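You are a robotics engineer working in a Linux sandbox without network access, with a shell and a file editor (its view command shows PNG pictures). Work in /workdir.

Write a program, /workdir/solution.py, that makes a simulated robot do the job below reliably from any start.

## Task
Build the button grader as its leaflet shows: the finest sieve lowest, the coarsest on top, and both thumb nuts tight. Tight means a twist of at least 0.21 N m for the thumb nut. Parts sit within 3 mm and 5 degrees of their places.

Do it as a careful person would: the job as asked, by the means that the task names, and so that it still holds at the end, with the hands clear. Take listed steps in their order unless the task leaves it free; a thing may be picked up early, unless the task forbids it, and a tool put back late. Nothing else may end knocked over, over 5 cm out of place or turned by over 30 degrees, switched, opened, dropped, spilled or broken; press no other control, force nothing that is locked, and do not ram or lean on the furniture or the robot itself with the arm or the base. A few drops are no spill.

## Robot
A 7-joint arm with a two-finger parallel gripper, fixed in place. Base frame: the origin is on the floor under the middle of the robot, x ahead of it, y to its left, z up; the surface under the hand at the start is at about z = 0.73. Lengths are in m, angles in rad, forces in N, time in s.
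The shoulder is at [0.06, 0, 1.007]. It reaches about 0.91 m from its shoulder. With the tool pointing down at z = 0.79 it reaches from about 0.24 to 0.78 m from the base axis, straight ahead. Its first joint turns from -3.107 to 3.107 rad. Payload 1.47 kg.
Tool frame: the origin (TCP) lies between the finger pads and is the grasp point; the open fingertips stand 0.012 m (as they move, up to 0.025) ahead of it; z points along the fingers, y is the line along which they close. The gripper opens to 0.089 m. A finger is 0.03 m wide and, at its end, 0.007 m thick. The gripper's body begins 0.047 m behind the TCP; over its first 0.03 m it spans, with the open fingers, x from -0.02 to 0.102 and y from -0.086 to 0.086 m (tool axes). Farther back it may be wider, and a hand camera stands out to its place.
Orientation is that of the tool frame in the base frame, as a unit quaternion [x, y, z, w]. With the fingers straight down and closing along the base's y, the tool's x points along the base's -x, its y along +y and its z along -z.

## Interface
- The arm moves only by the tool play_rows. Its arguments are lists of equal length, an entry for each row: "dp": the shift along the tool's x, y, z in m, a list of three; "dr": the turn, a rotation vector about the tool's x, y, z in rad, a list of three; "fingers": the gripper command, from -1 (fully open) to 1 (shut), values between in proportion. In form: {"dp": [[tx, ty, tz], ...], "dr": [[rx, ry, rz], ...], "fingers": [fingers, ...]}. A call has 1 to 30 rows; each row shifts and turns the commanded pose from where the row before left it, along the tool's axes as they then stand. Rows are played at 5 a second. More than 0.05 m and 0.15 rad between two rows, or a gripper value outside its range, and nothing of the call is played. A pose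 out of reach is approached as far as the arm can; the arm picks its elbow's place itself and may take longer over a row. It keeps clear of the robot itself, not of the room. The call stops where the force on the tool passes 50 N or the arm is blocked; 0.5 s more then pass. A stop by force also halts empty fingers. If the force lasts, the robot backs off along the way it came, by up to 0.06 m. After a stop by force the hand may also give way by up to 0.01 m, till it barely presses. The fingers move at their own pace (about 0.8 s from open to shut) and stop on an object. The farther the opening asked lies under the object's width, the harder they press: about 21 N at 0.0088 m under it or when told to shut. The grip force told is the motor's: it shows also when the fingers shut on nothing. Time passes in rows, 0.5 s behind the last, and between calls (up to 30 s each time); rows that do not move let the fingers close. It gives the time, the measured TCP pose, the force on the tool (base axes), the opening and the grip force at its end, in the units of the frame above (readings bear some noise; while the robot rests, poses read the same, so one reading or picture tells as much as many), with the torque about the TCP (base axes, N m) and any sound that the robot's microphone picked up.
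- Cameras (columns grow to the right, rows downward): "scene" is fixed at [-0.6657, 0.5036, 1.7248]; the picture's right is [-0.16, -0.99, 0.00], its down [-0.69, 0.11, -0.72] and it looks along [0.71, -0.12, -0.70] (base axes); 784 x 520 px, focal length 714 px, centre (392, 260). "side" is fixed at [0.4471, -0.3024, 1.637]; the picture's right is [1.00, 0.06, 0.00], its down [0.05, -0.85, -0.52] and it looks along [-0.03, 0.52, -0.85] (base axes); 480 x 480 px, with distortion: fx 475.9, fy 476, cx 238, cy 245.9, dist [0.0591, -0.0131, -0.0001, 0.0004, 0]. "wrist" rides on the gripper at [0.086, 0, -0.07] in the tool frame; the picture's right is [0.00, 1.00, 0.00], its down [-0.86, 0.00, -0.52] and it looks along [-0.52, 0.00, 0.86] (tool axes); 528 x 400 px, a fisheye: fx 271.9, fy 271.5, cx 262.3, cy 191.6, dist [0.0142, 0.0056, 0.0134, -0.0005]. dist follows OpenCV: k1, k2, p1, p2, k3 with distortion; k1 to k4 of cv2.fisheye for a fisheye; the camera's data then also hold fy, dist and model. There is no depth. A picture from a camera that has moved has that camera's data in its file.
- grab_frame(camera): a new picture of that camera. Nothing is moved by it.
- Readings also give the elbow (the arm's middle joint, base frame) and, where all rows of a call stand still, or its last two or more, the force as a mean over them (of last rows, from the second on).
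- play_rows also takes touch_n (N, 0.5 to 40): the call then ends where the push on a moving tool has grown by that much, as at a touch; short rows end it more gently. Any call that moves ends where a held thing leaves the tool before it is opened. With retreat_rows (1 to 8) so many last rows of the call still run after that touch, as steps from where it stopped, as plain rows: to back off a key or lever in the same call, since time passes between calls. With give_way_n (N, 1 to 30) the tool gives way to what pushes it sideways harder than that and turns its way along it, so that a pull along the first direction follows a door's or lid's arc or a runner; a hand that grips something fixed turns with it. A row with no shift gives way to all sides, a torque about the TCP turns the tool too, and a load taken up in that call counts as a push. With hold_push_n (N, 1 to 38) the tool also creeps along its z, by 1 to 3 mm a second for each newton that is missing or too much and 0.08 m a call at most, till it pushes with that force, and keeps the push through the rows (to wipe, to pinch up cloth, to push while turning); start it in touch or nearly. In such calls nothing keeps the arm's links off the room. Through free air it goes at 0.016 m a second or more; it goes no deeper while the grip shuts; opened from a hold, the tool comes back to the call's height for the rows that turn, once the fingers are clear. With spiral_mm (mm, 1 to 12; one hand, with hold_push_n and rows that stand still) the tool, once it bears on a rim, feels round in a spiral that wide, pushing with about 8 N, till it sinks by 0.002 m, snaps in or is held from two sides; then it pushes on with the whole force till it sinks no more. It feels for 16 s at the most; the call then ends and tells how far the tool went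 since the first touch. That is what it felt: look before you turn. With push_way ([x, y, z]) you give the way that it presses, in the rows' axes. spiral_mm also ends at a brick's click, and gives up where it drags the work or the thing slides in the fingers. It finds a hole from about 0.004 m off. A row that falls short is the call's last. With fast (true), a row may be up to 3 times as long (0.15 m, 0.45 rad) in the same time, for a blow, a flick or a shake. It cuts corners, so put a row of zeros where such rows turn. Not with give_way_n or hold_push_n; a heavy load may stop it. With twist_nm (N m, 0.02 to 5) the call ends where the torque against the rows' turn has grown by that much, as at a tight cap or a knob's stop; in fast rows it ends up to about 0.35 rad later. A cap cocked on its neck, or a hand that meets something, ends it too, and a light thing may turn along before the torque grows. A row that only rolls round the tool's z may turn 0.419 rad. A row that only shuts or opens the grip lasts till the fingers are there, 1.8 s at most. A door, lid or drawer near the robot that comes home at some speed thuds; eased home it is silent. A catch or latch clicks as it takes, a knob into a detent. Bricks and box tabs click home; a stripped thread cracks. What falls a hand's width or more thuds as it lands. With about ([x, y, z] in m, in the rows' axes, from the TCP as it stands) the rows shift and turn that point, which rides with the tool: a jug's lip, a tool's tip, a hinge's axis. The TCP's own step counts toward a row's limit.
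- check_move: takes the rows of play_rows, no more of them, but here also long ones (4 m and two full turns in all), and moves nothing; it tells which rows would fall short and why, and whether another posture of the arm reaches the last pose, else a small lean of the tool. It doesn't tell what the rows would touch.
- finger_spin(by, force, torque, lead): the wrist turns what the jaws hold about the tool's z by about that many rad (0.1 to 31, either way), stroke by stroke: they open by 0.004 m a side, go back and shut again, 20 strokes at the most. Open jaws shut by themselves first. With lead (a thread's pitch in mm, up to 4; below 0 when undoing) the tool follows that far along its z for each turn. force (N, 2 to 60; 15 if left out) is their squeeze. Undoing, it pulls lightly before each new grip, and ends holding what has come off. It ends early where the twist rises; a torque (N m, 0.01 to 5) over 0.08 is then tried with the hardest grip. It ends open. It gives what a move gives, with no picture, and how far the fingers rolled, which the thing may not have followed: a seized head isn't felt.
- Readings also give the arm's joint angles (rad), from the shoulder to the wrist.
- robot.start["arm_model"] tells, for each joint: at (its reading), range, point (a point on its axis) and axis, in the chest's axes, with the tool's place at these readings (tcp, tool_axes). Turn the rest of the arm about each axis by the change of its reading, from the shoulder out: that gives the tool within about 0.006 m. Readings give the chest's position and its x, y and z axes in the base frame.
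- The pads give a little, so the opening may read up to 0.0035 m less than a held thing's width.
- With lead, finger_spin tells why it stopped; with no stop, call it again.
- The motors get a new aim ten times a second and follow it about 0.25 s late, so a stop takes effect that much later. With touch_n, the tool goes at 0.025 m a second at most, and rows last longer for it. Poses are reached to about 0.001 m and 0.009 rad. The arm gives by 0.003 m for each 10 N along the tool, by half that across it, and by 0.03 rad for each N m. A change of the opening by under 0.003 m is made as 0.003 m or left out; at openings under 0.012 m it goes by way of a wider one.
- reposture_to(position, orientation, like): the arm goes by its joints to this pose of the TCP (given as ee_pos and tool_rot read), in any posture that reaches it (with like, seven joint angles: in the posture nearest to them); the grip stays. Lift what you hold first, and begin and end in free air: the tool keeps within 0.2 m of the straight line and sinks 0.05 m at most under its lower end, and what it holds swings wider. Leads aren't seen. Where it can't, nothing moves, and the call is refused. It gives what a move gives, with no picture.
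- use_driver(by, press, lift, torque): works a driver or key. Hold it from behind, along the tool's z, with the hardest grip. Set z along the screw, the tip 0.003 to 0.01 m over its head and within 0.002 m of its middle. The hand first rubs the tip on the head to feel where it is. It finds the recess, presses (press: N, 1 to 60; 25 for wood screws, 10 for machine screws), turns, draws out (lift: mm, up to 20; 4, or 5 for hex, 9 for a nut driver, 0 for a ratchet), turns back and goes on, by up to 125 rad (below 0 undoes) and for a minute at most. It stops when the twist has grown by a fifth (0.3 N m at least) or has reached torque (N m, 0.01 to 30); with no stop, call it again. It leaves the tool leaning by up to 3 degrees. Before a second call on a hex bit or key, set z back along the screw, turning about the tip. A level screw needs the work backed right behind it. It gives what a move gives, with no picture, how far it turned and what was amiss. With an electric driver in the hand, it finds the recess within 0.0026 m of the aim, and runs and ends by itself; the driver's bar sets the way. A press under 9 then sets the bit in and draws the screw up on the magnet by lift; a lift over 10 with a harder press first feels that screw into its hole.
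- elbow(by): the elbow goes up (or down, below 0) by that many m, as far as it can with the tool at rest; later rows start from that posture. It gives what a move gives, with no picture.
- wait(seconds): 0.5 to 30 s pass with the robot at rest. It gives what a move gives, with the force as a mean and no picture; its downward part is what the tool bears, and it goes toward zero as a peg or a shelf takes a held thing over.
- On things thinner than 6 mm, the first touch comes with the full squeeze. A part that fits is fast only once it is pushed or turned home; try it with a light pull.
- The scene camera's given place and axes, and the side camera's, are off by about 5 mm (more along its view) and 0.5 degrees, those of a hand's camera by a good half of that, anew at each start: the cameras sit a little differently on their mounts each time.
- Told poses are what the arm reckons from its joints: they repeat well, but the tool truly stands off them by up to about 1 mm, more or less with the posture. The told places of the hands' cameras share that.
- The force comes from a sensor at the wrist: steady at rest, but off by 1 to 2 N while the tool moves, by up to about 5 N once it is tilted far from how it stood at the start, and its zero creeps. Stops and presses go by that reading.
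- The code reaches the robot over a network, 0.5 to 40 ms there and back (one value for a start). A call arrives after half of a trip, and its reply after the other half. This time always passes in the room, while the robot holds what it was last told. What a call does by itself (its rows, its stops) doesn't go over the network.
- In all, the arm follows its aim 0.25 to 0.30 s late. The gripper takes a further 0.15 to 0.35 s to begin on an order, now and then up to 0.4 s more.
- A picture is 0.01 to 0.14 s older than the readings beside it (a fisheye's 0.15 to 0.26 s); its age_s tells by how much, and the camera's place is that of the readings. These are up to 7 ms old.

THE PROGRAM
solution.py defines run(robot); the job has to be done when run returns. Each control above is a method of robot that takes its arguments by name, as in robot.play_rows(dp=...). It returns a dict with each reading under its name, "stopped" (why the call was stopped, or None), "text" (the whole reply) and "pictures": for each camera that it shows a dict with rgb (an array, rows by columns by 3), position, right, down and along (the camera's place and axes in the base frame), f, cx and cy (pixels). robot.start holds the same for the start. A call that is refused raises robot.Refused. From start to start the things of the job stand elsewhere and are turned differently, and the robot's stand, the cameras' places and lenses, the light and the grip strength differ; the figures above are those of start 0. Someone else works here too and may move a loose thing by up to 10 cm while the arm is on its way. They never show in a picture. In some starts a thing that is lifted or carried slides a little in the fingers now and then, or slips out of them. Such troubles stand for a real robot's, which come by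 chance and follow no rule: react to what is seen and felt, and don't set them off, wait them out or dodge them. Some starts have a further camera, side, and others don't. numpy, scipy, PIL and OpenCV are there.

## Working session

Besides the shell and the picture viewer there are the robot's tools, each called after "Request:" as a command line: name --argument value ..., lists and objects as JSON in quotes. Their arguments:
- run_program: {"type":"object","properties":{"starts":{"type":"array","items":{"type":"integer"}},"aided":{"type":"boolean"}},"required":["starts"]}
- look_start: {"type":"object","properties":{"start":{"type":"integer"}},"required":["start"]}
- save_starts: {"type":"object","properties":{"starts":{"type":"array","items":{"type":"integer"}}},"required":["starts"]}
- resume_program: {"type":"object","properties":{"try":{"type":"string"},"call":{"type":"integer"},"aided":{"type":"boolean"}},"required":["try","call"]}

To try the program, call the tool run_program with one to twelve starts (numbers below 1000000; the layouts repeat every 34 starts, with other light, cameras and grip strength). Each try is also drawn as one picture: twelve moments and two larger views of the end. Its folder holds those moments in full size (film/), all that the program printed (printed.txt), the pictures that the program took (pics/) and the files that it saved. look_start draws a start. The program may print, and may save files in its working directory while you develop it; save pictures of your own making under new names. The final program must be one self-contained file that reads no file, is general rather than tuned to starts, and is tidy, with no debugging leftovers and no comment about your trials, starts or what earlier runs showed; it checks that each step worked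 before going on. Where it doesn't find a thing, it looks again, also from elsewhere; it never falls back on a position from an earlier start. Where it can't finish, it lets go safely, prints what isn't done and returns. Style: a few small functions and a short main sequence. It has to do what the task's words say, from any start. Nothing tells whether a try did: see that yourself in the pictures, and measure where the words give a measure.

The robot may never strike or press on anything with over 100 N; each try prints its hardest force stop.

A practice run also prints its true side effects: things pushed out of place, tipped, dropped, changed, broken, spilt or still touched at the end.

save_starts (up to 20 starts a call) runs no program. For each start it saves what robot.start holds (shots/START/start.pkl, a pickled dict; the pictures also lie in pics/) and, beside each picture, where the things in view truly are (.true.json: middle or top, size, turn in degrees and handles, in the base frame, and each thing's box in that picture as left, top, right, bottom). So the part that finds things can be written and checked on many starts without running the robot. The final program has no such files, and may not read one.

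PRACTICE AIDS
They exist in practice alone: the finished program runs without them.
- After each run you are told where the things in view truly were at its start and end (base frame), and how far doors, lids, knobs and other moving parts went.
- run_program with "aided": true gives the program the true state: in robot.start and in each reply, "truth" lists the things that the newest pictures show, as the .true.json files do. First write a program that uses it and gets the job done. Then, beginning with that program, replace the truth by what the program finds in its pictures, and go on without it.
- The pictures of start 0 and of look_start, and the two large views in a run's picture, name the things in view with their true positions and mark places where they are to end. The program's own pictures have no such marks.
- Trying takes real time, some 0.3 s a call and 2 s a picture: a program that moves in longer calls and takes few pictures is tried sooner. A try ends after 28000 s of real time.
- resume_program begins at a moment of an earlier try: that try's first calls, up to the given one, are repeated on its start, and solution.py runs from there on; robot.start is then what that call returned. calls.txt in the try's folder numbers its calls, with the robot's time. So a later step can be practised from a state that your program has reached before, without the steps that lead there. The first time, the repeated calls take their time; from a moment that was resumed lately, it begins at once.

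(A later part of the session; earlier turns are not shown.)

Request:
run_program --starts '[10218,10228,10229,10215,10202,10211,10214,10219,10222,10224,10226,10233]'

```text
start 10218: the program ran to its end; ended at 1166 s after 590 calls; force stops 0; side effects: none; picture: runs/077_start10218/film.png
truly, at the start (base frame, m): catch pan middle [0.799, 0.215, 0.753], turned 154.0 degrees; blue sieve middle [0.264, 0.382, 0.753], turned -81.0 degrees; green sieve middle [0.679, 0.276, 0.753], turned -45.0 degrees; yellow sieve middle [0.322, 0.633, 0.753], turned -45.0 degrees; orange sieve middle [0.576, 0.173, 0.753], turned -45.0 degrees; red sieve middle [0.417, 0.537, 0.753], turned -45.0 degrees; sieve cover middle [0.158, 0.515, 0.753], turned -179.0 degrees; clamp bar middle [0.421, 0.279, 0.758], turned -45.0 degrees; spacer collar middle [0.641, -0.008, 0.747], turned 47.0 degrees; spacer collar middle [0.697, -0.017, 0.747], turned -88.0 degrees; thumb nut middle [0.663, 0.078, 0.749], turned -140.0 degrees; thumb nut middle [0.768, 0.058, 0.749], turned -17.0 degrees; grader base middle [0.53, 0.389, 0.846], turned -45.0 degrees; grader board middle [0.495, 0.354, 0.74], turned -45.0 degrees
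truly, at the end (base frame, m): catch pan middle [0.53, 0.389, 0.769], turned 137.0 degrees; blue sieve middle [0.529, 0.389, 0.79], turned -45.0 degrees; green sieve middle [0.53, 0.389, 0.811], turned -44.0 degrees; yellow sieve middle [0.531, 0.39, 0.832], turned -45.0 degrees; orange sieve middle [0.53, 0.389, 0.853], turned -45.0 degrees; red sieve middle [0.53, 0.389, 0.874], turned -45.0 degrees; sieve cover middle [0.531, 0.388, 0.895], turned 151.0 degrees; clamp bar middle [0.53, 0.389, 0.917], turned -45.0 degrees; spacer collar middle [0.478, 0.441, 0.932], turned 89.0 degrees; spacer collar middle [0.582, 0.337, 0.932], turned -52.0 degrees; thumb nut middle [0.478, 0.441, 0.95], turned -116.0 degrees; thumb nut middle [0.582, 0.337, 0.95], turned -10.0 degrees; grader base middle [0.53, 0.389, 0.846], turned -45.0 degrees; grader board middle [0.495, 0.354, 0.74], turned -45.0 degrees; button grader leaflet middle [0.758, 0.56, 0.863], turned -35.0 degrees
catch pan: in place
blue sieve: in place
green sieve: in place
yellow sieve: in place
orange sieve: in place
red sieve: in place
cover: in place
clamp bar: in place
right collar: in place
left collar: in place
right thumb nut: holds 0.40 N m
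right thumb nut: in place
left thumb nut: holds 0.40 N m
left thumb nut: in place
The grader is built.

start 10228: the program ran to its end; ended at 1310 s after 660 calls; force stops 0; side effects: none; picture: runs/077_start10228/film.png
truly, at the start (base frame, m): catch pan middle [0.8, 0.162, 0.753], turned -90.0 degrees; blue sieve middle [0.227, 0.414, 0.753], turned 54.0 degrees; green sieve middle [0.608, 0.276, 0.753], turned -45.0 degrees; yellow sieve middle [0.251, 0.633, 0.753], turned -45.0 degrees; orange sieve middle [0.48, 0.158, 0.753], turned -99.0 degrees; red sieve middle [0.346, 0.537, 0.753], turned -45.0 degrees; sieve cover middle [0.122, 0.534, 0.753], turned -150.0 degrees; clamp bar middle [0.35, 0.279, 0.758], turned -45.0 degrees; spacer collar middle [0.622, -0.055, 0.743], turned -96.0 degrees; spacer collar middle [0.706, 0.06, 0.747], turned -8.0 degrees; thumb nut middle [0.598, 0.105, 0.749], turned 19.0 degrees; thumb nut middle [0.666, 0.154, 0.749], turned 43.0 degrees; grader board middle [0.424, 0.354, 0.74], turned -45.0 degrees; grader base middle [0.46, 0.389, 0.846], turned -45.0 degrees
truly, at the end (base frame, m): catch pan middle [0.46, 0.389, 0.769], turned -106.0 degrees; blue sieve middle [0.459, 0.388, 0.79], turned -45.0 degrees; green sieve middle [0.46, 0.389, 0.811], turned -45.0 degrees; yellow sieve middle [0.46, 0.389, 0.832], turned -45.0 degrees; orange sieve middle [0.46, 0.39, 0.853], turned -45.0 degrees; red sieve middle [0.46, 0.389, 0.874], turned -45.0 degrees; sieve cover middle [0.46, 0.389, 0.895], turned 166.0 degrees; clamp bar middle [0.46, 0.389, 0.917], turned -45.0 degrees; spacer collar middle [0.407, 0.441, 0.932], turned 13.0 degrees; spacer collar middle [0.512, 0.336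, 0.932], turned 36.0 degrees; thumb nut middle [0.512, 0.336, 0.95], turned 11.0 degrees; thumb nut middle [0.407, 0.441, 0.95], turned 63.0 degrees; grader base middle [0.46, 0.389, 0.846], turned -45.0 degrees; grader board middle [0.424, 0.354, 0.74], turned -45.0 degrees; button grader leaflet middle [0.619, 0.602, 0.863], turned -45.0 degrees
catch pan: in place
blue sieve: in place
green sieve: it has moved
green sieve: in place
yellow sieve: in place
orange sieve: in place
red sieve: in place
cover: in place
clamp bar: in place
right collar: in place
left collar: in place
right thumb nut: holds 0.37 N m
right thumb nut: in place
left thumb nut: holds 0.36 N m
left thumb nut: in place
The grader is built.

start 10229: the program ran to its end; ended at 1315 s after 641 calls; force stops 0; side effects: none; picture: runs/077_start10229/film.png
truly, at the start (base frame, m): catch pan middle [0.678, -0.097, 0.75], turned 143.0 degrees; blue sieve middle [0.205, 0.325, 0.753], turned 178.0 degrees; green sieve middle [0.608, 0.205, 0.753], turned -45.0 degrees; yellow sieve middle [0.185, 0.515, 0.753], turned 134.0 degrees; orange sieve middle [0.506, 0.103, 0.753], turned -45.0 degrees; red sieve middle [0.346, 0.467, 0.753], turned -45.0 degrees; sieve cover middle [0.088, 0.418, 0.753], turned -29.0 degrees; clamp bar middle [0.35, 0.209, 0.758], turned -45.0 degrees; spacer collar middle [0.749, -0.023, 0.738], turned -109.0 degrees; spacer collar middle [0.735, 0.027, 0.747], turned -119.0 degrees; thumb nut middle [0.6, -0.026, 0.749], turned 177.0 degrees; thumb nut middle [0.692, 0.239, 0.749], turned 126.0 degrees; grader board middle [0.424, 0.283, 0.74], turned -45.0 degrees; grader base middle [0.46, 0.318, 0.846], turned -45.0 degrees
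truly, at the end (base frame, m): catch pan middle [0.459, 0.318, 0.769], turned 112.0 degrees; blue sieve middle [0.459, 0.318, 0.79], turned -44.0 degrees; green sieve middle [0.459, 0.318, 0.811], turned -45.0 degrees; yellow sieve middle [0.459, 0.317, 0.832], turned -44.0 degrees; orange sieve middle [0.459, 0.317, 0.853], turned -45.0 degrees; red sieve middle [0.459, 0.317, 0.874], turned -45.0 degrees; sieve cover middle [0.459, 0.317, 0.895], turned -75.0 degrees; clamp bar middle [0.46, 0.318, 0.917], turned -45.0 degrees; spacer collar middle [0.407, 0.37, 0.932], turned -19.0 degrees; spacer collar middle [0.511, 0.265, 0.932], turned -47.0 degrees; thumb nut middle [0.511, 0.265, 0.95], turned -177.0 degrees; thumb nut middle [0.407, 0.37, 0.95], turned 128.0 degrees; grader base middle [0.459, 0.318, 0.846], turned -45.0 degrees; grader board middle [0.424, 0.283, 0.74], turned -45.0 degrees; button grader leaflet middle [0.662, 0.487, 0.863], turned -42.0 degrees
catch pan: in place
blue sieve: in place
green sieve: in place
yellow sieve: in place
orange sieve: in place
red sieve: in place
cover: in place
clamp bar: in place
right collar: in place
left collar: in place
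right thumb nut: holds 0.29 N m
right thumb nut: in place
left thumb nut: holds 0.34 N m
left thumb nut: in place
The grader is built.

start 10215: the program ran to its end; ended at 1362 s after 691 calls; force stops 0; side effects: none; picture: runs/077_start10215/film.png
truly, at the start (base frame, m): catch pan middle [0.671, 0.161, 0.753], turned 128.0 degrees; blue sieve middle [0.163, 0.419, 0.753], turned 140.0 degrees; green sieve middle [0.537, 0.276, 0.753], turned -45.0 degrees; yellow sieve middle [0.18, 0.633, 0.753], turned -45.0 degrees; orange sieve middle [0.438, 0.2, 0.753], turned 46.0 degrees; red sieve middle [0.276, 0.537, 0.753], turned -45.0 degrees; sieve cover middle [0.019, 0.531, 0.753], turned -67.0 degrees; clamp bar middle [0.279, 0.279, 0.758], turned -45.0 degrees; spacer collar middle [0.711, 0.264, 0.738], turned -15.0 degrees; spacer collar middle [0.661, 0.284, 0.743], turned -109.0 degrees; thumb nut middle [0.504, 0.045, 0.749], turned -163.0 degrees; thumb nut middle [0.653, 0.017, 0.74], turned 43.0 degrees; grader board middle [0.354, 0.354, 0.74], turned -45.0 degrees; grader base middle [0.389, 0.389, 0.846], turned -45.0 degrees
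truly, at the end (base frame, m): catch pan middle [0.389, 0.39, 0.769], turned -112.0 degrees; blue sieve middle [0.389, 0.39, 0.79], turned -45.0 degrees; green sieve middle [0.39, 0.389, 0.811], turned -46.0 degrees; yellow sieve middle [0.389, 0.389, 0.832], turned -45.0 degrees; orange sieve middle [0.389, 0.389, 0.853], turned -45.0 degrees; red sieve middle [0.389, 0.389, 0.874], turned -45.0 degrees; sieve cover middle [0.389, 0.389, 0.895], turned -113.0 degrees; clamp bar middle [0.389, 0.389, 0.917], turned -45.0 degrees; spacer collar middle [0.441, 0.336, 0.932], turned 14.0 degrees; spacer collar middle [0.337, 0.441, 0.932], turned -55.0 degrees; thumb nut middle [0.337, 0.441, 0.95], turned -159.0 degrees; thumb nut middle [0.441, 0.337, 0.95], turned 92.0 degrees; grader base middle [0.389, 0.389, 0.846], turned -45.0 degrees; grader board middle [0.354, 0.354, 0.74], turned -45.0 degrees; button grader leaflet middle [0.577, 0.592, 0.863], turned -40.0 degrees
catch pan: in place
blue sieve: in place
green sieve: in place
yellow sieve: in place
orange sieve: in place
red sieve: in place
cover: in place
clamp bar: in place
right collar: the fingers didn't get it
right collar: in place
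left collar: in place
right thumb nut: holds 0.43 N m
right thumb nut: in place
left thumb nut: holds 0.42 N m
left thumb nut: in place
The grader is built.

start 10202: the program ran to its end; ended at 1712 s after 798 calls; force stops 0; side effects: none; picture: runs/077_start10202/film.png
truly, at the start (base frame, m): catch pan middle [0.832, 0.256, 0.752], turned -106.0 degrees; blue sieve middle [0.229, 0.423, 0.753], turned -122.0 degrees; green sieve middle [0.643, 0.311, 0.753], turned -45.0 degrees; yellow sieve middle [0.286, 0.668, 0.753], turned -45.0 degrees; orange sieve middle [0.503, 0.178, 0.753], turned -126.0 degrees; red sieve middle [0.382, 0.573, 0.753], turned -45.0 degrees; sieve cover middle [0.127, 0.566, 0.753], turned 3.0 degrees; clamp bar middle [0.385, 0.315, 0.758], turned -45.0 degrees; spacer collar middle [0.665, 0.011, 0.747], turned -21.0 degrees; spacer collar middle [0.604, 0.211, 0.747], turned -146.0 degrees; thumb nut middle [0.563, 0.106, 0.749], turned 147.0 degrees; thumb nut middle [0.786, 0.154, 0.749], turned 114.0 degrees
truly, at the end (base frame, m): catch pan middle [0.496, 0.424, 0.769], turned -111.0 degrees; blue sieve middle [0.495, 0.425, 0.79], turned -46.0 degrees; green sieve middle [0.495, 0.425, 0.811], turned -46.0 degrees; yellow sieve middle [0.495, 0.425, 0.832], turned -46.0 degrees; orange sieve middle [0.495, 0.424, 0.853], turned -46.0 degrees; red sieve middle [0.495, 0.424, 0.874], turned -46.0 degrees; sieve cover middle [0.494, 0.424, 0.895], turned -43.0 degrees; clamp bar middle [0.495, 0.425, 0.917], turned -46.0 degrees; spacer collar middle [0.443, 0.477, 0.932], turned 21.0 degrees; spacer collar middle [0.546, 0.372, 0.932], turned -122.0 degrees; thumb nut middle [0.443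, 0.477, 0.95], turned 150.0 degrees; thumb nut middle [0.546, 0.371, 0.95], turned 105.0 degrees; grader base middle [0.495, 0.424, 0.846], turned -46.0 degrees; grader board middle [0.46, 0.389, 0.74], turned -45.0 degrees; button grader leaflet middle [0.72, 0.589, 0.863], turned -40.0 degrees
catch pan: it isn't where it was seen; looking again
catch pan: in place
blue sieve: in place
green sieve: in place
yellow sieve: in place
orange sieve: in place
red sieve: in place
cover: in place
clamp bar: in place
right collar: in place
left collar: in place
right thumb nut: holds 0.31 N m
right thumb nut: holds 0.30 N m
right thumb nut: in place
left thumb nut: holds 0.27 N m
left thumb nut: holds 0.30 N m
left thumb nut: in place
The grader is built.

start 10211: the program ran to its end; ended at 1282 s after 635 calls; force stops 0; side effects: none; picture: runs/077_start10211/film.png
truly, at the start (base frame, m): catch pan middle [0.69, -0.056, 0.752], turned -43.0 degrees; blue sieve middle [0.302, 0.408, 0.753], turned 141.0 degrees; green sieve middle [0.679, 0.276, 0.753], turned -45.0 degrees; yellow sieve middle [0.322, 0.633, 0.753], turned -45.0 degrees; orange sieve middle [0.517, 0.128, 0.753], turned 5.0 degrees; red sieve middle [0.417, 0.537, 0.753], turned -45.0 degrees; sieve cover middle [0.183, 0.548, 0.753], turned 62.0 degrees; clamp bar middle [0.421, 0.279, 0.758], turned -45.0 degrees; spacer collar middle [0.759, 0.045, 0.747], turned 16.0 degrees; spacer collar middle [0.826, 0.264, 0.742], turned -162.0 degrees; thumb nut middle [0.649, 0.156, 0.749], turned 52.0 degrees; thumb nut middle [0.706, 0.063, 0.749], turned 118.0 degrees; grader base middle [0.53, 0.389, 0.846], turned -45.0 degrees; grader board middle [0.495, 0.354,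 0.74], turned -45.0 degrees
truly, at the end (base frame, m): catch pan middle [0.531, 0.389, 0.769], turned 45.0 degrees; blue sieve middle [0.53, 0.389, 0.79], turned -46.0 degrees; green sieve middle [0.531, 0.389, 0.811], turned -45.0 degrees; yellow sieve middle [0.53, 0.389, 0.832], turned -45.0 degrees; orange sieve middle [0.53, 0.389, 0.853], turned -45.0 degrees; red sieve middle [0.53, 0.388, 0.874], turned -45.0 degrees; sieve cover middle [0.529, 0.388, 0.895], turned 31.0 degrees; clamp bar middle [0.531, 0.389, 0.917], turned -45.0 degrees; spacer collar middle [0.582, 0.336, 0.932], turned 40.0 degrees; spacer collar middle [0.478, 0.441, 0.932], turned -82.0 degrees; thumb nut middle [0.478, 0.441, 0.95], turned 57.0 degrees; thumb nut middle [0.582, 0.336, 0.95], turned 125.0 degrees; grader base middle [0.53, 0.389, 0.846], turned -45.0 degrees; grader board middle [0.495, 0.354, 0.74], turned -45.0 degrees; button grader leaflet middle [0.666, 0.626, 0.863], turned -56.0 degrees
catch pan: in place
blue sieve: in place
green sieve: in place
yellow sieve: in place
orange sieve: in place
red sieve: in place
cover: in place
clamp bar: in place
right collar: in place
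left collar: in place
right thumb nut: holds 0.39 N m
right thumb nut: in place
left thumb nut: holds 0.39 N m
left thumb nut: in place
The grader is built.

start 10214: the program ran to its end; ended at 1323 s after 670 calls; force stops 0; side effects: none; picture: runs/077_start10214/film.png
truly, at the start (base frame, m): catch pan middle [0.704, 0.11, 0.753], turned -45.0 degrees; blue sieve middle [0.198, 0.314, 0.753], turned 122.0 degrees; green sieve middle [0.608, 0.205, 0.753], turned -45.0 degrees; yellow sieve middle [0.251, 0.562, 0.753], turned -45.0 degrees; orange sieve middle [0.465, 0.076, 0.753], turned -40.0 degrees; red sieve middle [0.346, 0.467, 0.753], turned -45.0 degrees; sieve cover middle [0.148, 0.46, 0.753], turned -45.0 degrees; clamp bar middle [0.35, 0.209, 0.758], turned -45.0 degrees; spacer collar middle [0.685, -0.083, 0.741], turned -127.0 degrees; spacer collar middle [0.574, -0.085, 0.747], turned 115.0 degrees; thumb nut middle [0.734, -0.035, 0.74], turned 95.0 degrees; thumb nut middle [0.577, -0.021, 0.749], turned -46.0 degrees; grader base middle [0.46, 0.318, 0.846], turned -45.0 degrees; grader board middle [0.424, 0.283, 0.74], turned -45.0 degrees
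truly, at the end (base frame, m): catch pan middle [0.46, 0.318, 0.769], turned 78.0 degrees; blue sieve middle [0.46, 0.318, 0.79], turned -45.0 degrees; green sieve middle [0.46, 0.319, 0.811], turned -45.0 degrees; yellow sieve middle [0.46, 0.318, 0.832], turned -45.0 degrees; orange sieve middle [0.461, 0.317, 0.853], turned -45.0 degrees; red sieve middle [0.46, 0.318, 0.874], turned -45.0 degrees; sieve cover middle [0.461, 0.318, 0.895], turned -75.0 degrees; clamp bar middle [0.46, 0.318, 0.917], turned -45.0 degrees; spacer collar middle [0.407, 0.37, 0.932], turned -77.0 degrees; spacer collar middle [0.512, 0.266, 0.932], turned 158.0 degrees; thumb nut middle [0.512, 0.266, 0.95], turned 144.0 degrees; thumb nut middle [0.407, 0.371, 0.95], turned -26.0 degrees; grader base middle [0.46, 0.318, 0.846], turned -45.0 degrees; grader board middle [0.424, 0.283, 0.74], turned -45.0 degrees; button grader leaflet middle [0.589, 0.535, 0.863], turned -40.0 degrees
catch pan: in place
blue sieve: in place
green sieve: in place
yellow sieve: in place
orange sieve: in place
red sieve: in place
cover: in place
clamp bar: in place
right collar: in place
left collar: stopped in row 9: the held thing left the tool; the commanded pose is now the measured one
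left collar: in place
right thumb nut: holds 0.39 N m
right thumb nut: in place
left thumb nut: holds 0.39 N m
left thumb nut: in place
The grader is built.

start 10219: the program ran to its end; ended at 1299 s after 654 calls; force stops 0; side effects: none; picture: runs/077_start10219/film.png
truly, at the start (base frame, m): catch pan middle [0.5, -0.383, 0.751], turned 101.0 degrees; blue sieve middle [0.338, 0.256, 0.753], turned -114.0 degrees; green sieve middle [0.553, -0.155, 0.753], turned -2.0 degrees; yellow sieve middle [0.525, 0.37, 0.753], turned -90.0 degrees; orange sieve middle [0.337, -0.138, 0.753], turned 87.0 degrees; red sieve middle [0.525, 0.235, 0.753], turned -90.0 degrees; sieve cover middle [0.388, 0.419, 0.753], turned 142.0 degrees; clamp bar middle [0.345, 0.05, 0.758], turned -90.0 degrees; spacer collar middle [0.406, -0.393, 0.741], turned 3.0 degrees; spacer collar middle [0.414, -0.35, 0.747], turned -178.0 degrees; thumb nut middle [0.321, -0.262, 0.749], turned -179.0 degrees; thumb nut middle [0.316, -0.33, 0.749], turned -29.0 degrees; grader base middle [0.5, 0.05, 0.846], turned -90.0 degrees; grader board middle [0.45, 0.05, 0.74], turned -90.0 degrees; button grader leaflet middle [0.739, -0.045, 0.863], turned -88.0 degrees
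truly, at the end (base frame, m): catch pan middle [0.499, 0.05, 0.769], turned -155.0 degrees; blue sieve middle [0.5, 0.049, 0.79], turned -91.0 degrees; green sieve middle [0.499, 0.05, 0.811], turned -91.0 degrees; yellow sieve middle [0.499, 0.049, 0.832], turned -91.0 degrees; orange sieve middle [0.499, 0.05, 0.853], turned -91.0 degrees; red sieve middle [0.499, 0.05, 0.874], turned -91.0 degrees; sieve cover middle [0.499, 0.049, 0.895], turned 97.0 degrees; clamp bar middle [0.498, 0.049, 0.917], turned -91.0 degrees; spacer collar middle [0.497, -0.024, 0.932], turned 151.0 degrees; spacer collar middle [0.499, 0.123, 0.932], turned -121.0 degrees; thumb nut middle [0.5, 0.123, 0.95], turned -141.0 degrees; thumb nut middle [0.497, -0.025, 0.95], turned -10.0 degrees; grader base middle [0.498, 0.049, 0.846], turned -91.0 degrees; grader board middle [0.45, 0.05, 0.74], turned -90.0 degrees; button grader leaflet middle [0.739, -0.045, 0.863], turned -88.0 degrees
catch pan: in place
blue sieve: in place
green sieve: in place
yellow sieve: in place
orange sieve: in place
red sieve: in place
cover: in place
clamp bar: in place
right collar: in place
left collar: in place
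right thumb nut: holds 0.34 N m
right thumb nut: in place
left thumb nut: holds 0.34 N m
left thumb nut: in place
The grader is built.

start 10222: the program ran to its end; ended at 1407 s after 752 calls; force stops 0; side effects: none; picture: runs/077_start10222/film.png
truly, at the start (base frame, m): catch pan middle [0.695, 0.25, 0.752], turned 61.0 degrees; blue sieve middle [0.135, 0.409, 0.753], turned -34.0 degrees; green sieve middle [0.537, 0.276, 0.753], turned -45.0 degrees; yellow sieve middle [0.18, 0.633, 0.753], turned -45.0 degrees; orange sieve middle [0.39, 0.168, 0.753], turned -139.0 degrees; red sieve middle [0.276, 0.537, 0.753], turned -45.0 degrees; sieve cover middle [0.028, 0.525, 0.753], turned 104.0 degrees; clamp bar middle [0.279, 0.279, 0.758], turned -45.0 degrees; spacer collar middle [0.598, 0.008, 0.747], turned 89.0 degrees; spacer collar middle [0.491, 0.08, 0.747], turned 9.0 degrees; thumb nut middle [0.676, 0.057, 0.744], turned -132.0 degrees; thumb nut middle [0.542, 0.142, 0.749], turned 152.0 degrees; grader board middle [0.354, 0.354, 0.74], turned -45.0 degrees; grader base middle [0.389, 0.389, 0.846], turned -45.0 degrees
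truly, at the end (base frame, m): catch pan middle [0.389, 0.389, 0.769], turned 46.0 degrees; blue sieve middle [0.39, 0.389, 0.79], turned -45.0 degrees; green sieve middle [0.389, 0.389, 0.811], turned -45.0 degrees; yellow sieve middle [0.389, 0.388, 0.832], turned -45.0 degrees; orange sieve middle [0.389, 0.388, 0.853], turned -45.0 degrees; red sieve middle [0.389, 0.388, 0.874], turned -45.0 degrees; sieve cover middle [0.389, 0.388, 0.895], turned 58.0 degrees; clamp bar middle [0.39, 0.389, 0.917], turned -45.0 degrees; spacer collar middle [0.441, 0.336, 0.932], turned 129.0 degrees; spacer collar middle [0.336, 0.441, 0.932], turned 56.0 degrees; thumb nut middle [0.441, 0.336, 0.95], turned -69.0 degrees; thumb nut middle [0.337, 0.441, 0.95], turned 170.0 degrees; grader base middle [0.389, 0.389, 0.846], turned -45.0 degrees; grader board middle [0.354, 0.353, 0.74], turned -45.0 degrees; button grader leaflet middle [0.589, 0.579, 0.863], turned -46.0 degrees
catch pan: in place
blue sieve: in place
green sieve: in place
yellow sieve: in place
orange sieve: the fingers didn't get it
orange sieve: in place
red sieve: in place
cover: in place
clamp bar: in place
right collar: in place
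left collar: in place
right thumb nut: holds 0.35 N m
right thumb nut: in place
left thumb nut: stopped in row 8: the held thing left the tool; the commanded pose is now the measured one
left thumb nut: holds 0.37 N m
left thumb nut: in place
The grader is built.

start 10224: the program ran to its end; ended at 1303 s after 664 calls; force stops 0; side effects: none; picture: runs/077_start10224/film.png
truly, at the start (base frame, m): catch pan middle [0.849, 0.159, 0.753], turned 76.0 degrees; blue sieve middle [0.315, 0.435, 0.753], turned -45.0 degrees; green sieve middle [0.679, 0.276, 0.753], turned -45.0 degrees; yellow sieve middle [0.322, 0.633, 0.753], turned -45.0 degrees; orange sieve middle [0.561, 0.174, 0.753], turned -61.0 degrees; red sieve middle [0.417, 0.537, 0.753], turned -45.0 degrees; sieve cover middle [0.195, 0.571, 0.753], turned -47.0 degrees; clamp bar middle [0.421, 0.279, 0.758], turned -45.0 degrees; spacer collar middle [0.635, 0.006, 0.747], turned 115.0 degrees; spacer collar middle [0.779, 0.013, 0.741], turned 49.0 degrees; thumb nut middle [0.739, -0.014, 0.741], turned 148.0 degrees; thumb nut middle [0.795, 0.062, 0.749], turned 141.0 degrees
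truly, at the end (base frame, m): catch pan middle [0.531, 0.389, 0.769], turned 76.0 degrees; blue sieve middle [0.531, 0.389, 0.79], turned -45.0 degrees; green sieve middle [0.531, 0.388, 0.811], turned -44.0 degrees; yellow sieve middle [0.531, 0.389, 0.832], turned -45.0 degrees; orange sieve middle [0.531, 0.389, 0.853], turned -45.0 degrees; red sieve middle [0.531, 0.389, 0.874], turned -45.0 degrees; sieve cover middle [0.531, 0.389, 0.895], turned -76.0 degrees; clamp bar middle [0.53, 0.388, 0.917], turned -45.0 degrees; spacer collar middle [0.478, 0.441, 0.932], turned 162.0 degrees; spacer collar middle [0.582, 0.337, 0.932], turned 112.0 degrees; thumb nut middle [0.478, 0.441, 0.95], turned -145.0 degrees; thumb nut middle [0.583, 0.337, 0.95], turned 128.0 degrees; grader base middle [0.53, 0.389, 0.846], turned -45.0 degrees; grader board middle [0.495, 0.354, 0.74], turned -45.0 degrees; button grader leaflet middle [0.645, 0.645, 0.863], turned -44.0 degrees
catch pan: in place
blue sieve: in place
green sieve: in place
yellow sieve: it has moved
yellow sieve: in place
orange sieve: in place
red sieve: in place
cover: in place
clamp bar: in place
right collar: in place
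left collar: in place
right thumb nut: holds 0.39 N m
right thumb nut: in place
left thumb nut: holds 0.38 N m
left thumb nut: in place
The grader is built.

start 10226: the program ran to its end; ended at 1438 s after 738 calls; force stops 0; side effects: none; picture: runs/077_start10226/film.png
truly, at the start (base frame, m): catch pan middle [0.791, 0.059, 0.753], turned 16.0 degrees; blue sieve middle [0.276, 0.301, 0.753], turned -44.0 degrees; green sieve middle [0.643, 0.17, 0.753], turned -45.0 degrees; yellow sieve middle [0.286, 0.527, 0.753], turned -45.0 degrees; orange sieve middle [0.498, 0.035, 0.753], turned -79.0 degrees; red sieve middle [0.382, 0.431, 0.753], turned -45.0 degrees; sieve cover middle [0.154, 0.453, 0.753], turned -143.0 degrees; clamp bar middle [0.385, 0.173, 0.758], turned -45.0 degrees; spacer collar middle [0.759, -0.073, 0.738], turned -16.0 degrees; spacer collar middle [0.672, -0.17, 0.738], turned -161.0 degrees; thumb nut middle [0.639, -0.037, 0.749], turned -89.0 degrees; thumb nut middle [0.735, -0.13, 0.74], turned 60.0 degrees; grader board middle [0.46, 0.247, 0.74], turned -45.0 degrees; grader base middle [0.495, 0.283, 0.846], turned -45.0 degrees
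truly, at the end (base frame, m): catch pan middle [0.496, 0.283, 0.769], turned -29.0 degrees; blue sieve middle [0.496, 0.283, 0.79], turned -45.0 degrees; green sieve middle [0.495, 0.283, 0.811], turned -45.0 degrees; yellow sieve middle [0.495, 0.283, 0.832], turned -45.0 degrees; orange sieve middle [0.495, 0.283, 0.853], turned -46.0 degrees; red sieve middle [0.494, 0.283, 0.874], turned -45.0 degrees; sieve cover middle [0.494, 0.283, 0.895], turned 171.0 degrees; clamp bar middle [0.495, 0.283, 0.917], turned -45.0 degrees; spacer collar middle [0.443, 0.335, 0.932], turned 60.0 degrees; spacer collar middle [0.547, 0.23, 0.932], turned -87.0 degrees; thumb nut middle [0.547, 0.23, 0.95], turned -82.0 degrees; thumb nut middle [0.443, 0.335, 0.95], turned 165.0 degrees; grader base middle [0.495, 0.283, 0.846], turned -45.0 degrees; grader board middle [0.46, 0.247, 0.74], turned -45.0 degrees; button grader leaflet middle [0.684, 0.479, 0.863], turned -55.0 degrees
catch pan: the fingers didn't get it
catch pan: in place
blue sieve: in place
green sieve: in place
yellow sieve: in place
orange sieve: in place
red sieve: in place
cover: in place
clamp bar: in place
right collar: in place
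left collar: in place
right thumb nut: holds 0.38 N m
right thumb nut: in place
left thumb nut: holds 0.40 N m
left thumb nut: in place
The grader is built.

start 10233: the program ran to its end; ended at 1256 s after 636 calls; force stops 0; side effects: none; picture: runs/077_start10233/film.png
truly, at the start (base frame, m): catch pan middle [0.839, 0.187, 0.753], turned 145.0 degrees; blue sieve middle [0.278, 0.414, 0.753], turned -154.0 degrees; green sieve middle [0.679, 0.276, 0.753], turned -45.0 degrees; yellow sieve middle [0.322, 0.633, 0.753], turned -45.0 degrees; orange sieve middle [0.543, 0.153, 0.753], turned -24.0 degrees; red sieve middle [0.417, 0.537, 0.753], turned -45.0 degrees; sieve cover middle [0.172, 0.503, 0.753], turned -36.0 degrees; clamp bar middle [0.421, 0.279, 0.758], turned -45.0 degrees; spacer collar middle [0.61, 0.081, 0.747], turned -149.0 degrees; spacer collar middle [0.731, -0.003, 0.747], turned 99.0 degrees; thumb nut middle [0.762, 0.246, 0.749], turned -132.0 degrees; thumb nut middle [0.726, 0.095, 0.749], turned 116.0 degrees
truly, at the end (base frame, m): catch pan middle [0.53, 0.389, 0.769], turned -169.0 degrees; blue sieve middle [0.531, 0.389, 0.79], turned -43.0 degrees; green sieve middle [0.531, 0.389, 0.811], turned -45.0 degrees; yellow sieve middle [0.53, 0.389, 0.832], turned -45.0 degrees; orange sieve middle [0.53, 0.388, 0.853], turned -46.0 degrees; red sieve middle [0.53, 0.389, 0.874], turned -45.0 degrees; sieve cover middle [0.531, 0.389, 0.895], turned -66.0 degrees; clamp bar middle [0.53, 0.39, 0.917], turned -45.0 degrees; spacer collar middle [0.478, 0.441, 0.932], turned -122.0 degrees; spacer collar middle [0.582, 0.337, 0.932], turned 129.0 degrees; thumb nut middle [0.478, 0.441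, 0.95], turned -129.0 degrees; thumb nut middle [0.583, 0.337, 0.95], turned 107.0 degrees; grader base middle [0.53, 0.389, 0.846], turned -45.0 degrees; grader board middle [0.495, 0.354, 0.74], turned -45.0 degrees; button grader leaflet middle [0.676, 0.616, 0.863], turned -52.0 degrees
catch pan: in place
blue sieve: in place
green sieve: in place
yellow sieve: in place
orange sieve: in place
red sieve: in place
cover: in place
clamp bar: in place
right collar: in place
left collar: in place
right thumb nut: holds 0.40 N m
right thumb nut: in place
left thumb nut: holds 0.40 N m
left thumb nut: in place
The grader is built.
```

View /workdir/runs/077_start10202/film.png

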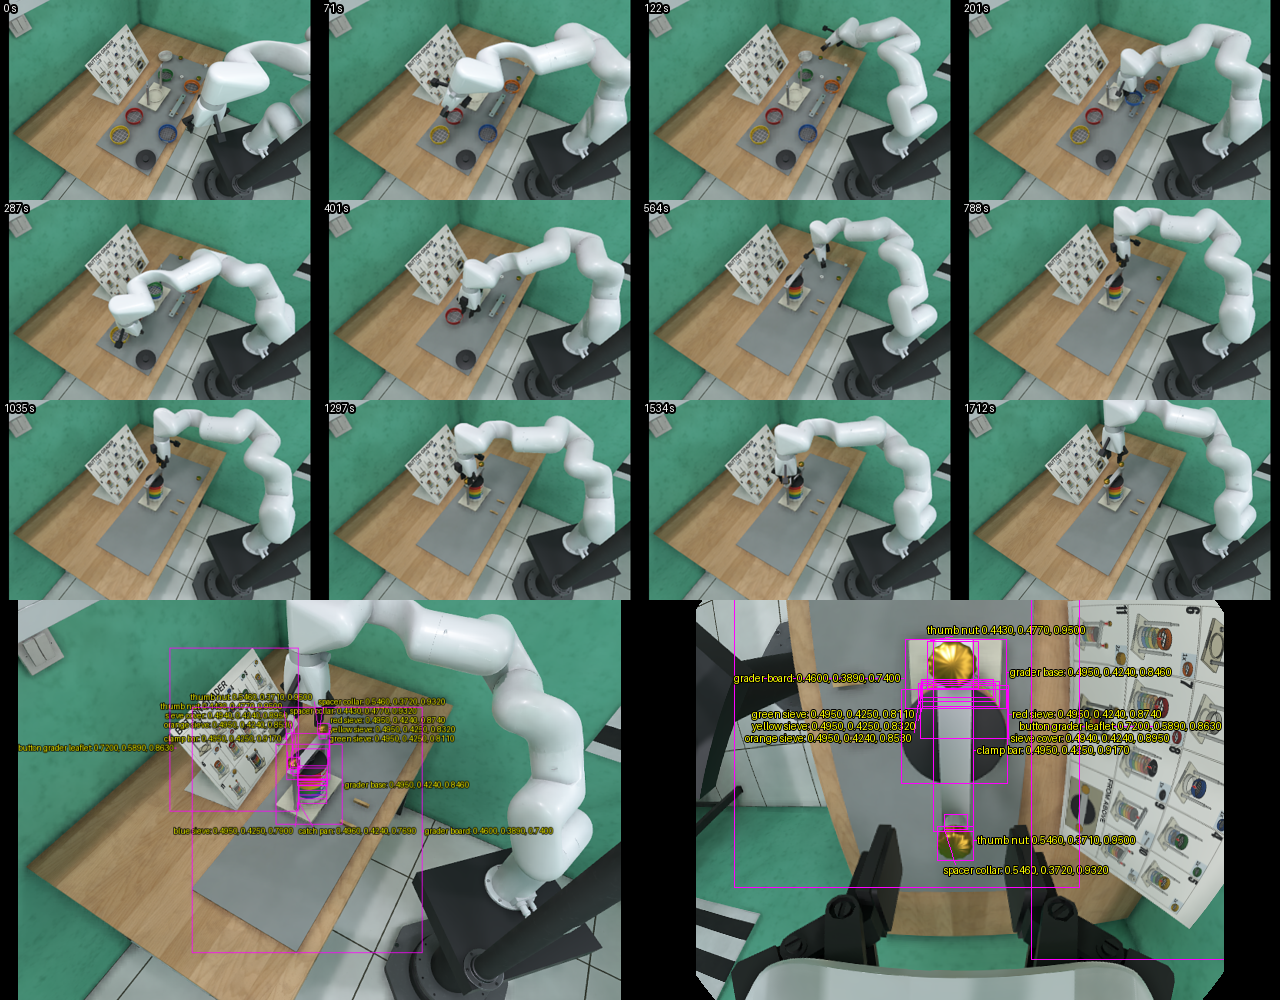

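```bash
cd /workdir; cp -r src dev/src_v077; cp solution.py dev/solution_v077.py; grep -n "finger_spin\|grab_frame" runs/077_start10202/calls.txt | tail -62 | awk '{printf "%s %s %s; ", $1,$2,$4}'; echo; ls runs/077_start10202/pics | tail -20; cat src/p5*.py
```

```text
362:362 663.1 grab_frame; 365:365 667.3 grab_frame; 369:369 675.4 grab_frame; 375:375 684.4 grab_frame; 378:378 690.2 grab_frame; 387:387 712.7 finger_spin; 392:392 732.1 finger_spin; 398:398 751.8 finger_spin; 403:403 770.7 finger_spin; 406:406 787.5 finger_spin; 410:410 805.6 finger_spin; 415:415 824.7 finger_spin; 419:419 843.4 finger_spin; 423:423 861.5 finger_spin; 427:427 879.9 finger_spin; 431:431 899.5 finger_spin; 474:474 937.8 grab_frame; 477:477 941.5 grab_frame; 480:480 947.9 grab_frame; 483:483 953.4 grab_frame; 487:487 965.6 grab_frame; 498:498 992.6 finger_spin; 503:503 1013.8 finger_spin; 508:508 1034.7 finger_spin; 512:512 1054.3 finger_spin; 515:515 1073.8 finger_spin; 521:521 1101.6 finger_spin; 565:565 1140.6 grab_frame; 568:568 1145.9 grab_frame; 572:572 1153.7 grab_frame; 575:575 1157.0 grab_frame; 579:579 1167.3 grab_frame; 585:585 1176.3 grab_frame; 588:588 1182.8 grab_frame; 597:597 1205.6 finger_spin; 601:601 1223.4 finger_spin; 606:606 1242.4 finger_spin; 610:610 1260.3 finger_spin; 614:614 1278.5 finger_spin; 618:618 1296.9 finger_spin; 621:621 1314.3 finger_spin; 625:625 1332.7 finger_spin; 630:630 1352.1 finger_spin; 636:636 1381.1 finger_spin; 680:680 1418.3 grab_frame; 683:683 1421.7 grab_frame; 686:686 1427.8 grab_frame; 690:690 1432.7 grab_frame; 694:694 1441.8 grab_frame; 704:704 1467.2 finger_spin; 708:708 1485.9 finger_spin; 714:714 1506.8 finger_spin; 718:718 1526.2 finger_spin; 721:721 1544.5 finger_spin; 725:725 1563.8 finger_spin; 728:728 1581.2 finger_spin; 734:734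 1602.2 finger_spin; 740:740 1623.7 finger_spin; 744:744 1643.0 finger_spin; 750:750 1663.3 finger_spin; 793:793 1701.1 grab_frame; 797:797 1708.6 grab_frame; 
630_wrist.json
630_wrist.png
636_wrist.json
636_wrist.png
639_wrist.json
639_wrist.png
734_wrist.json
734_wrist.png
737_wrist.json
737_wrist.png
740_wrist.json
740_wrist.png
744_wrist.json
744_wrist.png
748_wrist.json
748_wrist.png
850_wrist.json
850_wrist.png
854_wrist.json
854_wrist.png
# ---------------------------------------------------------------- finding things

FLAT = np.array([15 * MM, 15 * MM, 0, 0, 0, 8 * DEG])  # how far a thing that lies flat may be off
LEANS = {SIEVE: [5, 45], PAN: [5, 45], COVER: [5, 45], COLLAR: [10, 90], NUT: [0, 35, 90, 180]}
BLOB = {SIEVE: (0.04, 0.052), PAN: (0, 0.05), COVER: (0, 0.05), COLLAR: (0, 0.011), NUT: (0, 0.015)}
CLEAR = {SIEVE: 0.25, PAN: 0.45, COVER: 0.35, BAR: 0.45, COLLAR: 0.35, NUT: 0.24, BASE: 0.35}  # least quality of a true match


def around(place, far, step, turns):
    """Poses on a level grid round the place."""
    span = np.arange(-far, far + step / 2, step)
    x, y, turn = grid(span, span, turns).T
    return place @ pose(np.stack([x, y, 0 * x], 1), np.outer(turn, Z))


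def level(place):
    """The pose, turned upright."""
    return pose(at(place), Z * np.arctan2(place[1, 0] - place[0, 1], place[0, 0] + place[1, 1]))


def find_base(bench, side):
    """Seeks the base by its edges, in two pictures of the table at that side of the robot."""
    arm, pictures = bench.arm, []
    arm.move(lifted(arm.aim, 1.1 - arm.aim[2, 3]))
    arm.play(arm.aim @ spin(np.linspace(0, -arm.state["joint angles"][6], 12)))
    arm.right_elbow()
    for yaw in side - 12 * DEG, side + 12 * DEG:
        arm.move(spin(yaw) @ tool(np.pi, -25 * DEG, [0.48, 0, 1.2]) @ pose(-CAMERA))
        pictures.append(arm.picture())
    guesses = around(spin(side) @ pose([0.55, 0, TABLE + BOARD.boxes[0, 3]]), 0.42, 0.017, TURNS[:12])
    base = search(BASE, None, guesses[abs(norm(at(guesses)[:, :2], axis=1) - 0.57) < 0.23], FLAT, pictures)
    if quality(BASE, None, base, pictures) < CLEAR[BASE]:
        raise Trouble("the base isn't to be seen")
    bench.base.pose = base if base[:3, 1] @ at(base) > 0 else base @ spin(np.pi)


def overview(bench, stray=0.0):
    """Pictures from above the left, the middle and the right of the board; stray varies the viewpoints."""
    pictures, frame = [], bench.base.pose if bench.board.pose is None else bench.board.pose @ pose(0.05 * Y)
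    for x in sorted([-0.28, 0, 0.3], key=lambda x: x * at(inv(frame) @ bench.arm.aim)[0], reverse=True):
        eye, lean = np.array([x, 0, 1.13 - frame[2, 3]]) + stray * RANDOM.uniform(-1, 1, 3) * [1, 1, 0.2], -20 * DEG - 3 * stray
        travel(bench, [frame @ tool(-np.pi / 2, lean, eye * [k, 1, 1] + (k - 1) * 0.3 * Y) @ pose(-CAMERA) for k in (1, 0.8, 0.6)])
        pictures.append(bench.arm.picture())
    return pictures


def calibrate(bench):
    """Corrects the camera's place from views all round the base, then finds the board and the leaflet."""
    base, pictures = bench.base, []
    for roll, lean in np.array([(100, -10), (50, 0), (-50, 0), (-100, -10)]) * DEG:
        hand = tool(bearing(at(base.pose)) + np.pi + roll, lean, at(base.pose) + Z * 0.09) @ pose([0.155, 0, -0.257] - CAMERA)
        inward = (SHOULDER - at(base.pose)) * [1, 1, 0]
        travel(bench, [pose(inward * share) @ hand for share in np.arange(0, 0.4, 0.06)])
        pictures.append(bench.arm.picture())
    pictures += overview(bench)
    base.pose = search(BASE, None, [base.pose], FLAT, pictures)
    for reach in (6, 3, 2, 1.5):
        base.pose = polish([(BASE, ALONE)], base.pose, FLAT, pictures, reach=reach, calibrate=True)
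    if quality(BASE, None, base.pose, pictures) < 0.45:
        raise Trouble("the views of the base don't agree")
    on_table = lifted(base.pose, TABLE - base.pose[2, 3])
    board = search(BOARD, None, around(on_table @ pose(-0.05 * Y), 0.12, 0.01, [0]), FLAT * [1, 1, 1, 1, 1, 0.3], pictures[4:])
    bench.board.pose = polish([(BOARD, ALONE)], board, FLAT, pictures)
    uv = pictures[5].project(grid(np.arange(-0.3, 0.3, 0.02), np.arange(-0.14, 0.14, 0.02), [0.009]), bench.board.pose)[None]
    grey = np.median(sample(pictures[5].rgb, uv)[0], 0)
    Picture.balance = grey.mean() / grey
    guesses = around(bench.board.pose @ pose(0.22 * Y), 0.16, 0.016, np.arange(-15, 16, 5) * DEG) @ spin(-30 * DEG, X)
    leaflet = search(LEAFLET, None, guesses, np.array([10 * MM, 10 * MM, 4 * MM, DEG, DEG, 2 * DEG]), pictures)
    bench.leaflet.pose = leaflet if quality(LEAFLET, None, leaflet, pictures) > 0.3 else None
    return pictures[4:]


def spot_bar(bench, part, last, pictures):
    """The bar mirrors the room and has no colour of its own: it is sought by its edges, near its last place or in front of
    the base, then farther round that, then all over the board."""
    likely = bench.base.pose @ pose([0, -0.155, 0.019]) if last is None else last
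    turns, spread = np.arange(0, 180, 10) * DEG, np.array([8 * MM, 8 * MM, 6 * MM, 0, 3 * DEG, 5 * DEG])
    near = around(lifted(level(likely), TABLE + 0.022 - likely[2, 3]), 0.14, 0.01, turns)
    anywhere = around(lifted(bench.board.pose, 0.022), 0.48, 0.012, turns)
    finds = [(0.28, last)]
    for odds, guesses in (1, [likely]), (0.9, near), (0.8, anywhere[abs(at(inv(bench.board.pose) @ anywhere)[:, 1]) < 0.18]):
        found = search(BAR, None, guesses, spread, pictures, bench.screens())
        if BASE.distance(moved(inv(bench.base.pose) @ found, BAR.points)).min() > -4.5 * MM:
            finds.append((odds * quality(BAR, None, found, pictures, bench.screens()) * part.hope(at(found)) ** 0.25, found))
        if finds[-1][0] > 0.37:
            break
    return max(finds, key=lambda find: find[0])[1]


def spot(bench, part, pictures):
    """The part's rough pose, or None. It is sought on the table and, as less likely, on top of the grader."""
    top = max([20 * MM] + [other.seat[2, 3] + 7 * MM for other in bench.parts if other.placed and other.shape not in (COLLAR, NUT)])
    planes = [(1.0, bench.board.pose @ pose([0, 0.075, 0.02]), (0.58, 0.255)), (0.5, lifted(bench.base.pose, top + 0.014), (0.12, 0.09))]
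    shape, screens, finds = part.shape, bench.screens(), []
    for odds, frame, half in planes:
        for contrast, place in blobs(part.colour, BLOB[shape], pictures, frame, half, screens)[:2 + len(part.not_at)]:
            found, merit = pose(place), contrast * odds * part.hope(place)
            if shape not in (COLLAR, NUT):
                found = search(shape, part.colour, [found], 1.5 * freedom(shape, 6 * MM), pictures, screens, 10)
                merit *= ramp(quality(shape, part.colour, found, pictures, screens) / CLEAR[shape], 0.5, 1.2)
            finds.append((merit, found))
    merit, found = max(finds, key=lambda find: find[0], default=(0, None))
    return found if merit else None


def survey(bench, pictures):
    """Finds the grader again, and roughly all parts that are still loose."""
    loose = [part for part in bench.parts if not part.placed]
    last = {part: part.pose for part in loose}
    for part in loose:
        part.pose = None
    find_grader(bench, pictures)
    for part in sorted(loose, key=lambda part: [SIEVE, COVER, PAN, BAR, NUT, COLLAR].index(part.shape)):
        if part.shape is BAR:
            part.pose = spot_bar(bench, part, last[part], pictures)
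            if part.pose is not None and bench.rests[0].pose is None:
                bench.rests[0].pose, bench.rests[1].pose = (part.pose @ pose(side * 0.045 * X) for side in (-1, 1))
        else:
            part.pose = spot(bench, part, pictures)


def get_bearings(bench):
    """Finds the base, the camera's true place and the parts; where that fails, it begins again from elsewhere."""
    for side in np.clip(bearing(at(bench.arm.aim)), -1, 1), *np.array([45, 0, -45, 25, -25, 75, -75]) * DEG:
        try:
            find_base(bench, side)
            return survey(bench, calibrate(bench))
        except Trouble as trouble:
            print(f"{trouble}; looking again")
            Picture.correction, bench.board.pose, bench.leaflet.pose = np.eye(4), None, None
    raise Lost("the grader's base isn't to be found")


def find_grader(bench, pictures):
    """Measures the base afresh, as it is loose; what is on it goes along."""
    base, placed = bench.base, [part for part in bench.parts if part.placed]
    on_studs = [part for part in placed if part.shape in (BAR, COLLAR)]
    screens = bench.screens([base])
    found = search(BASE, None, [base.pose], FLAT / 4, pictures, screens, rounds=6, coarse=2.0)
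    if quality(BASE, None, found, pictures, screens) < CLEAR[BASE] and len(pictures) > 1:
        screens = bench.screens([base, *placed])
        found = search(BASE, None, around(base.pose, 0.11, 0.01, np.arange(-30, 31, 10) * DEG), FLAT / 2, pictures, screens)
    if quality(BASE, None, found, pictures, screens) < 0.8 * CLEAR[BASE]:
        raise Trouble("the base isn't where it was seen")
    for refined in False, True:
        if refined:
            bodies = [(BASE, ALONE)] + [(part.shape, part.seat) for part in on_studs]
            found = polish(bodies, found, FLAT / 4, pictures, bench.screens([base, *on_studs]))
        for part in placed:
            part.pose = found @ inv(base.pose) @ part.pose
        base.pose = found


def freedom(shape, shift):
    """How far a part may be off along and about its axes, when its outline may be off by the shift."""
    turn = min(shift / shape.size, 0.2)
    return np.array([shift, shift, shift, 0, turn, turn] if shape is BAR else [shift, shift, shift, turn, turn, 0])


def best_fit(bench, part, pictures):
    """Each way that the part may lie is fitted by itself, till its place has settled; one that floats or sinks counts for less."""
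    shape, screens, found = part.shape, bench.screens([part]), part.pose

    def merit(place):
        on_edges, length = support(shape, part.colour, place[None], pictures, 1.0, screens)
        gap = bench.clearance(place[None], shape.dots, [part])
        return ((on_edges - 0.2 * length) * (1 - 0.3 * ramp(abs(gap), 2 * MM, 4 * MM)))[0]

    def refit(place, shift, coarse):
        starts = [[place]] + [pose(at(place)) @ spin(TURNS[::2]) @ spin(lean * DEG, Y) for lean in LEANS.get(shape, [])]
        if shape is BAR:
            starts.append(place @ pose(np.outer(np.linspace(-0.1, 0.1, 26), X)))
        return max((search(shape, part.colour, start, freedom(shape, shift), pictures, screens, 9, coarse) for start in starts), key=merit)

    for _ in range(4):
        before, found = found, refit(found, 6 * MM, 4.0)
        if norm(at(found) - at(before)) < 6 * MM:
            break
    return refit(found, 3 * MM, 2.0)


def measure(bench, part, pictures):
    """The part's pose from close pictures, whichever way it lies."""
    shape, screens, spread = part.shape, bench.screens([part]), freedom(part.shape, 6 * MM)
    found = polish([(shape, ALONE)], best_fit(bench, part, pictures), spread, pictures, screens)
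    sunk = shape in (COLLAR, NUT) and bench.clearance(found[None], shape.dots, [part])[0] < -4.5 * MM
    if sunk or quality(shape, part.colour, found, pictures, screens) < CLEAR[shape]:
        part.not_at.append(at(part.pose))
        raise Trouble("it isn't where it was seen")
    if shape in (COLLAR, BAR) and found[2, 2] < 0:
        found = found @ spin(np.pi, X)
    if tilt(found) < (8 if shape is NUT else 3) * DEG:
        found, standing = level(found), bench.ground(at(found)) - shape.points[:, 2].min()
        found[2, 3] = standing if abs(found[2, 3] - standing) < 3 * MM else found[2, 3]
        return polish([(shape, ALONE)], found, spread * [1, 1, 0, 0, 0, 1], pictures, screens)
    return found if shape is BAR else pose(at(found), Z * np.arctan2(found[1, 2], found[0, 2])) @ spin(tilt(found), Y)


def examine(bench, part):
    """Looks at the part from near and from several sides, and goes round a sieve till its label shows."""
    sides, far = ((55, -55, -170), 0.75) if part.shape in (COLLAR, NUT) else ((42, -42), 1)
    first = 1 if attitude(bench.arm.aim)[1] < 0 else -1
    offsets = [(bench.base.pose @ spin(first * side * DEG))[:3, :3] @ [0, -0.14 * far, 0.18 * far] for side in sides]
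    pictures = [look(bench, at(part.pose), offset) for offset in offsets]
    part.pose = measure(bench, part, pictures)
    if part.shape is SIEVE:
        part.pose = part.pose @ spin(mesh_turn(part.pose, pictures))
        unseen = sorted(part.pose @ spin(TURNS[::6]), key=lambda side: side[:3, 1] @ bench.base.pose[:3, 1])
        while (turn := label_turn(part.pose, pictures, bench.screens([part]))) is None and unseen and tilt(part.pose) < 25 * DEG:
            with contextlib.suppress(Trouble):
                pictures.append(look(bench, at(part.pose), unseen.pop()[:3, :3] @ [0, -0.16, 0.17]))
        part.pose, part.keyed, part.label_seen = part.pose @ spin(turn or 0.0), part.tries < 8, turn is not None


def locate(bench, part):
    """Finds the part exactly; where it isn't at its last place, the whole table is searched again from other viewpoints."""
    for attempt in range(5):
        if attempt or part.pose is None:
            survey(bench, overview(bench, 0.02 * attempt))
        if part.pose is not None:
            try:
                return examine(bench, part)
            except Trouble as trouble:
                print(f"{part.name}: {trouble}; looking again")
    raise Lost("it isn't to be found")
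```

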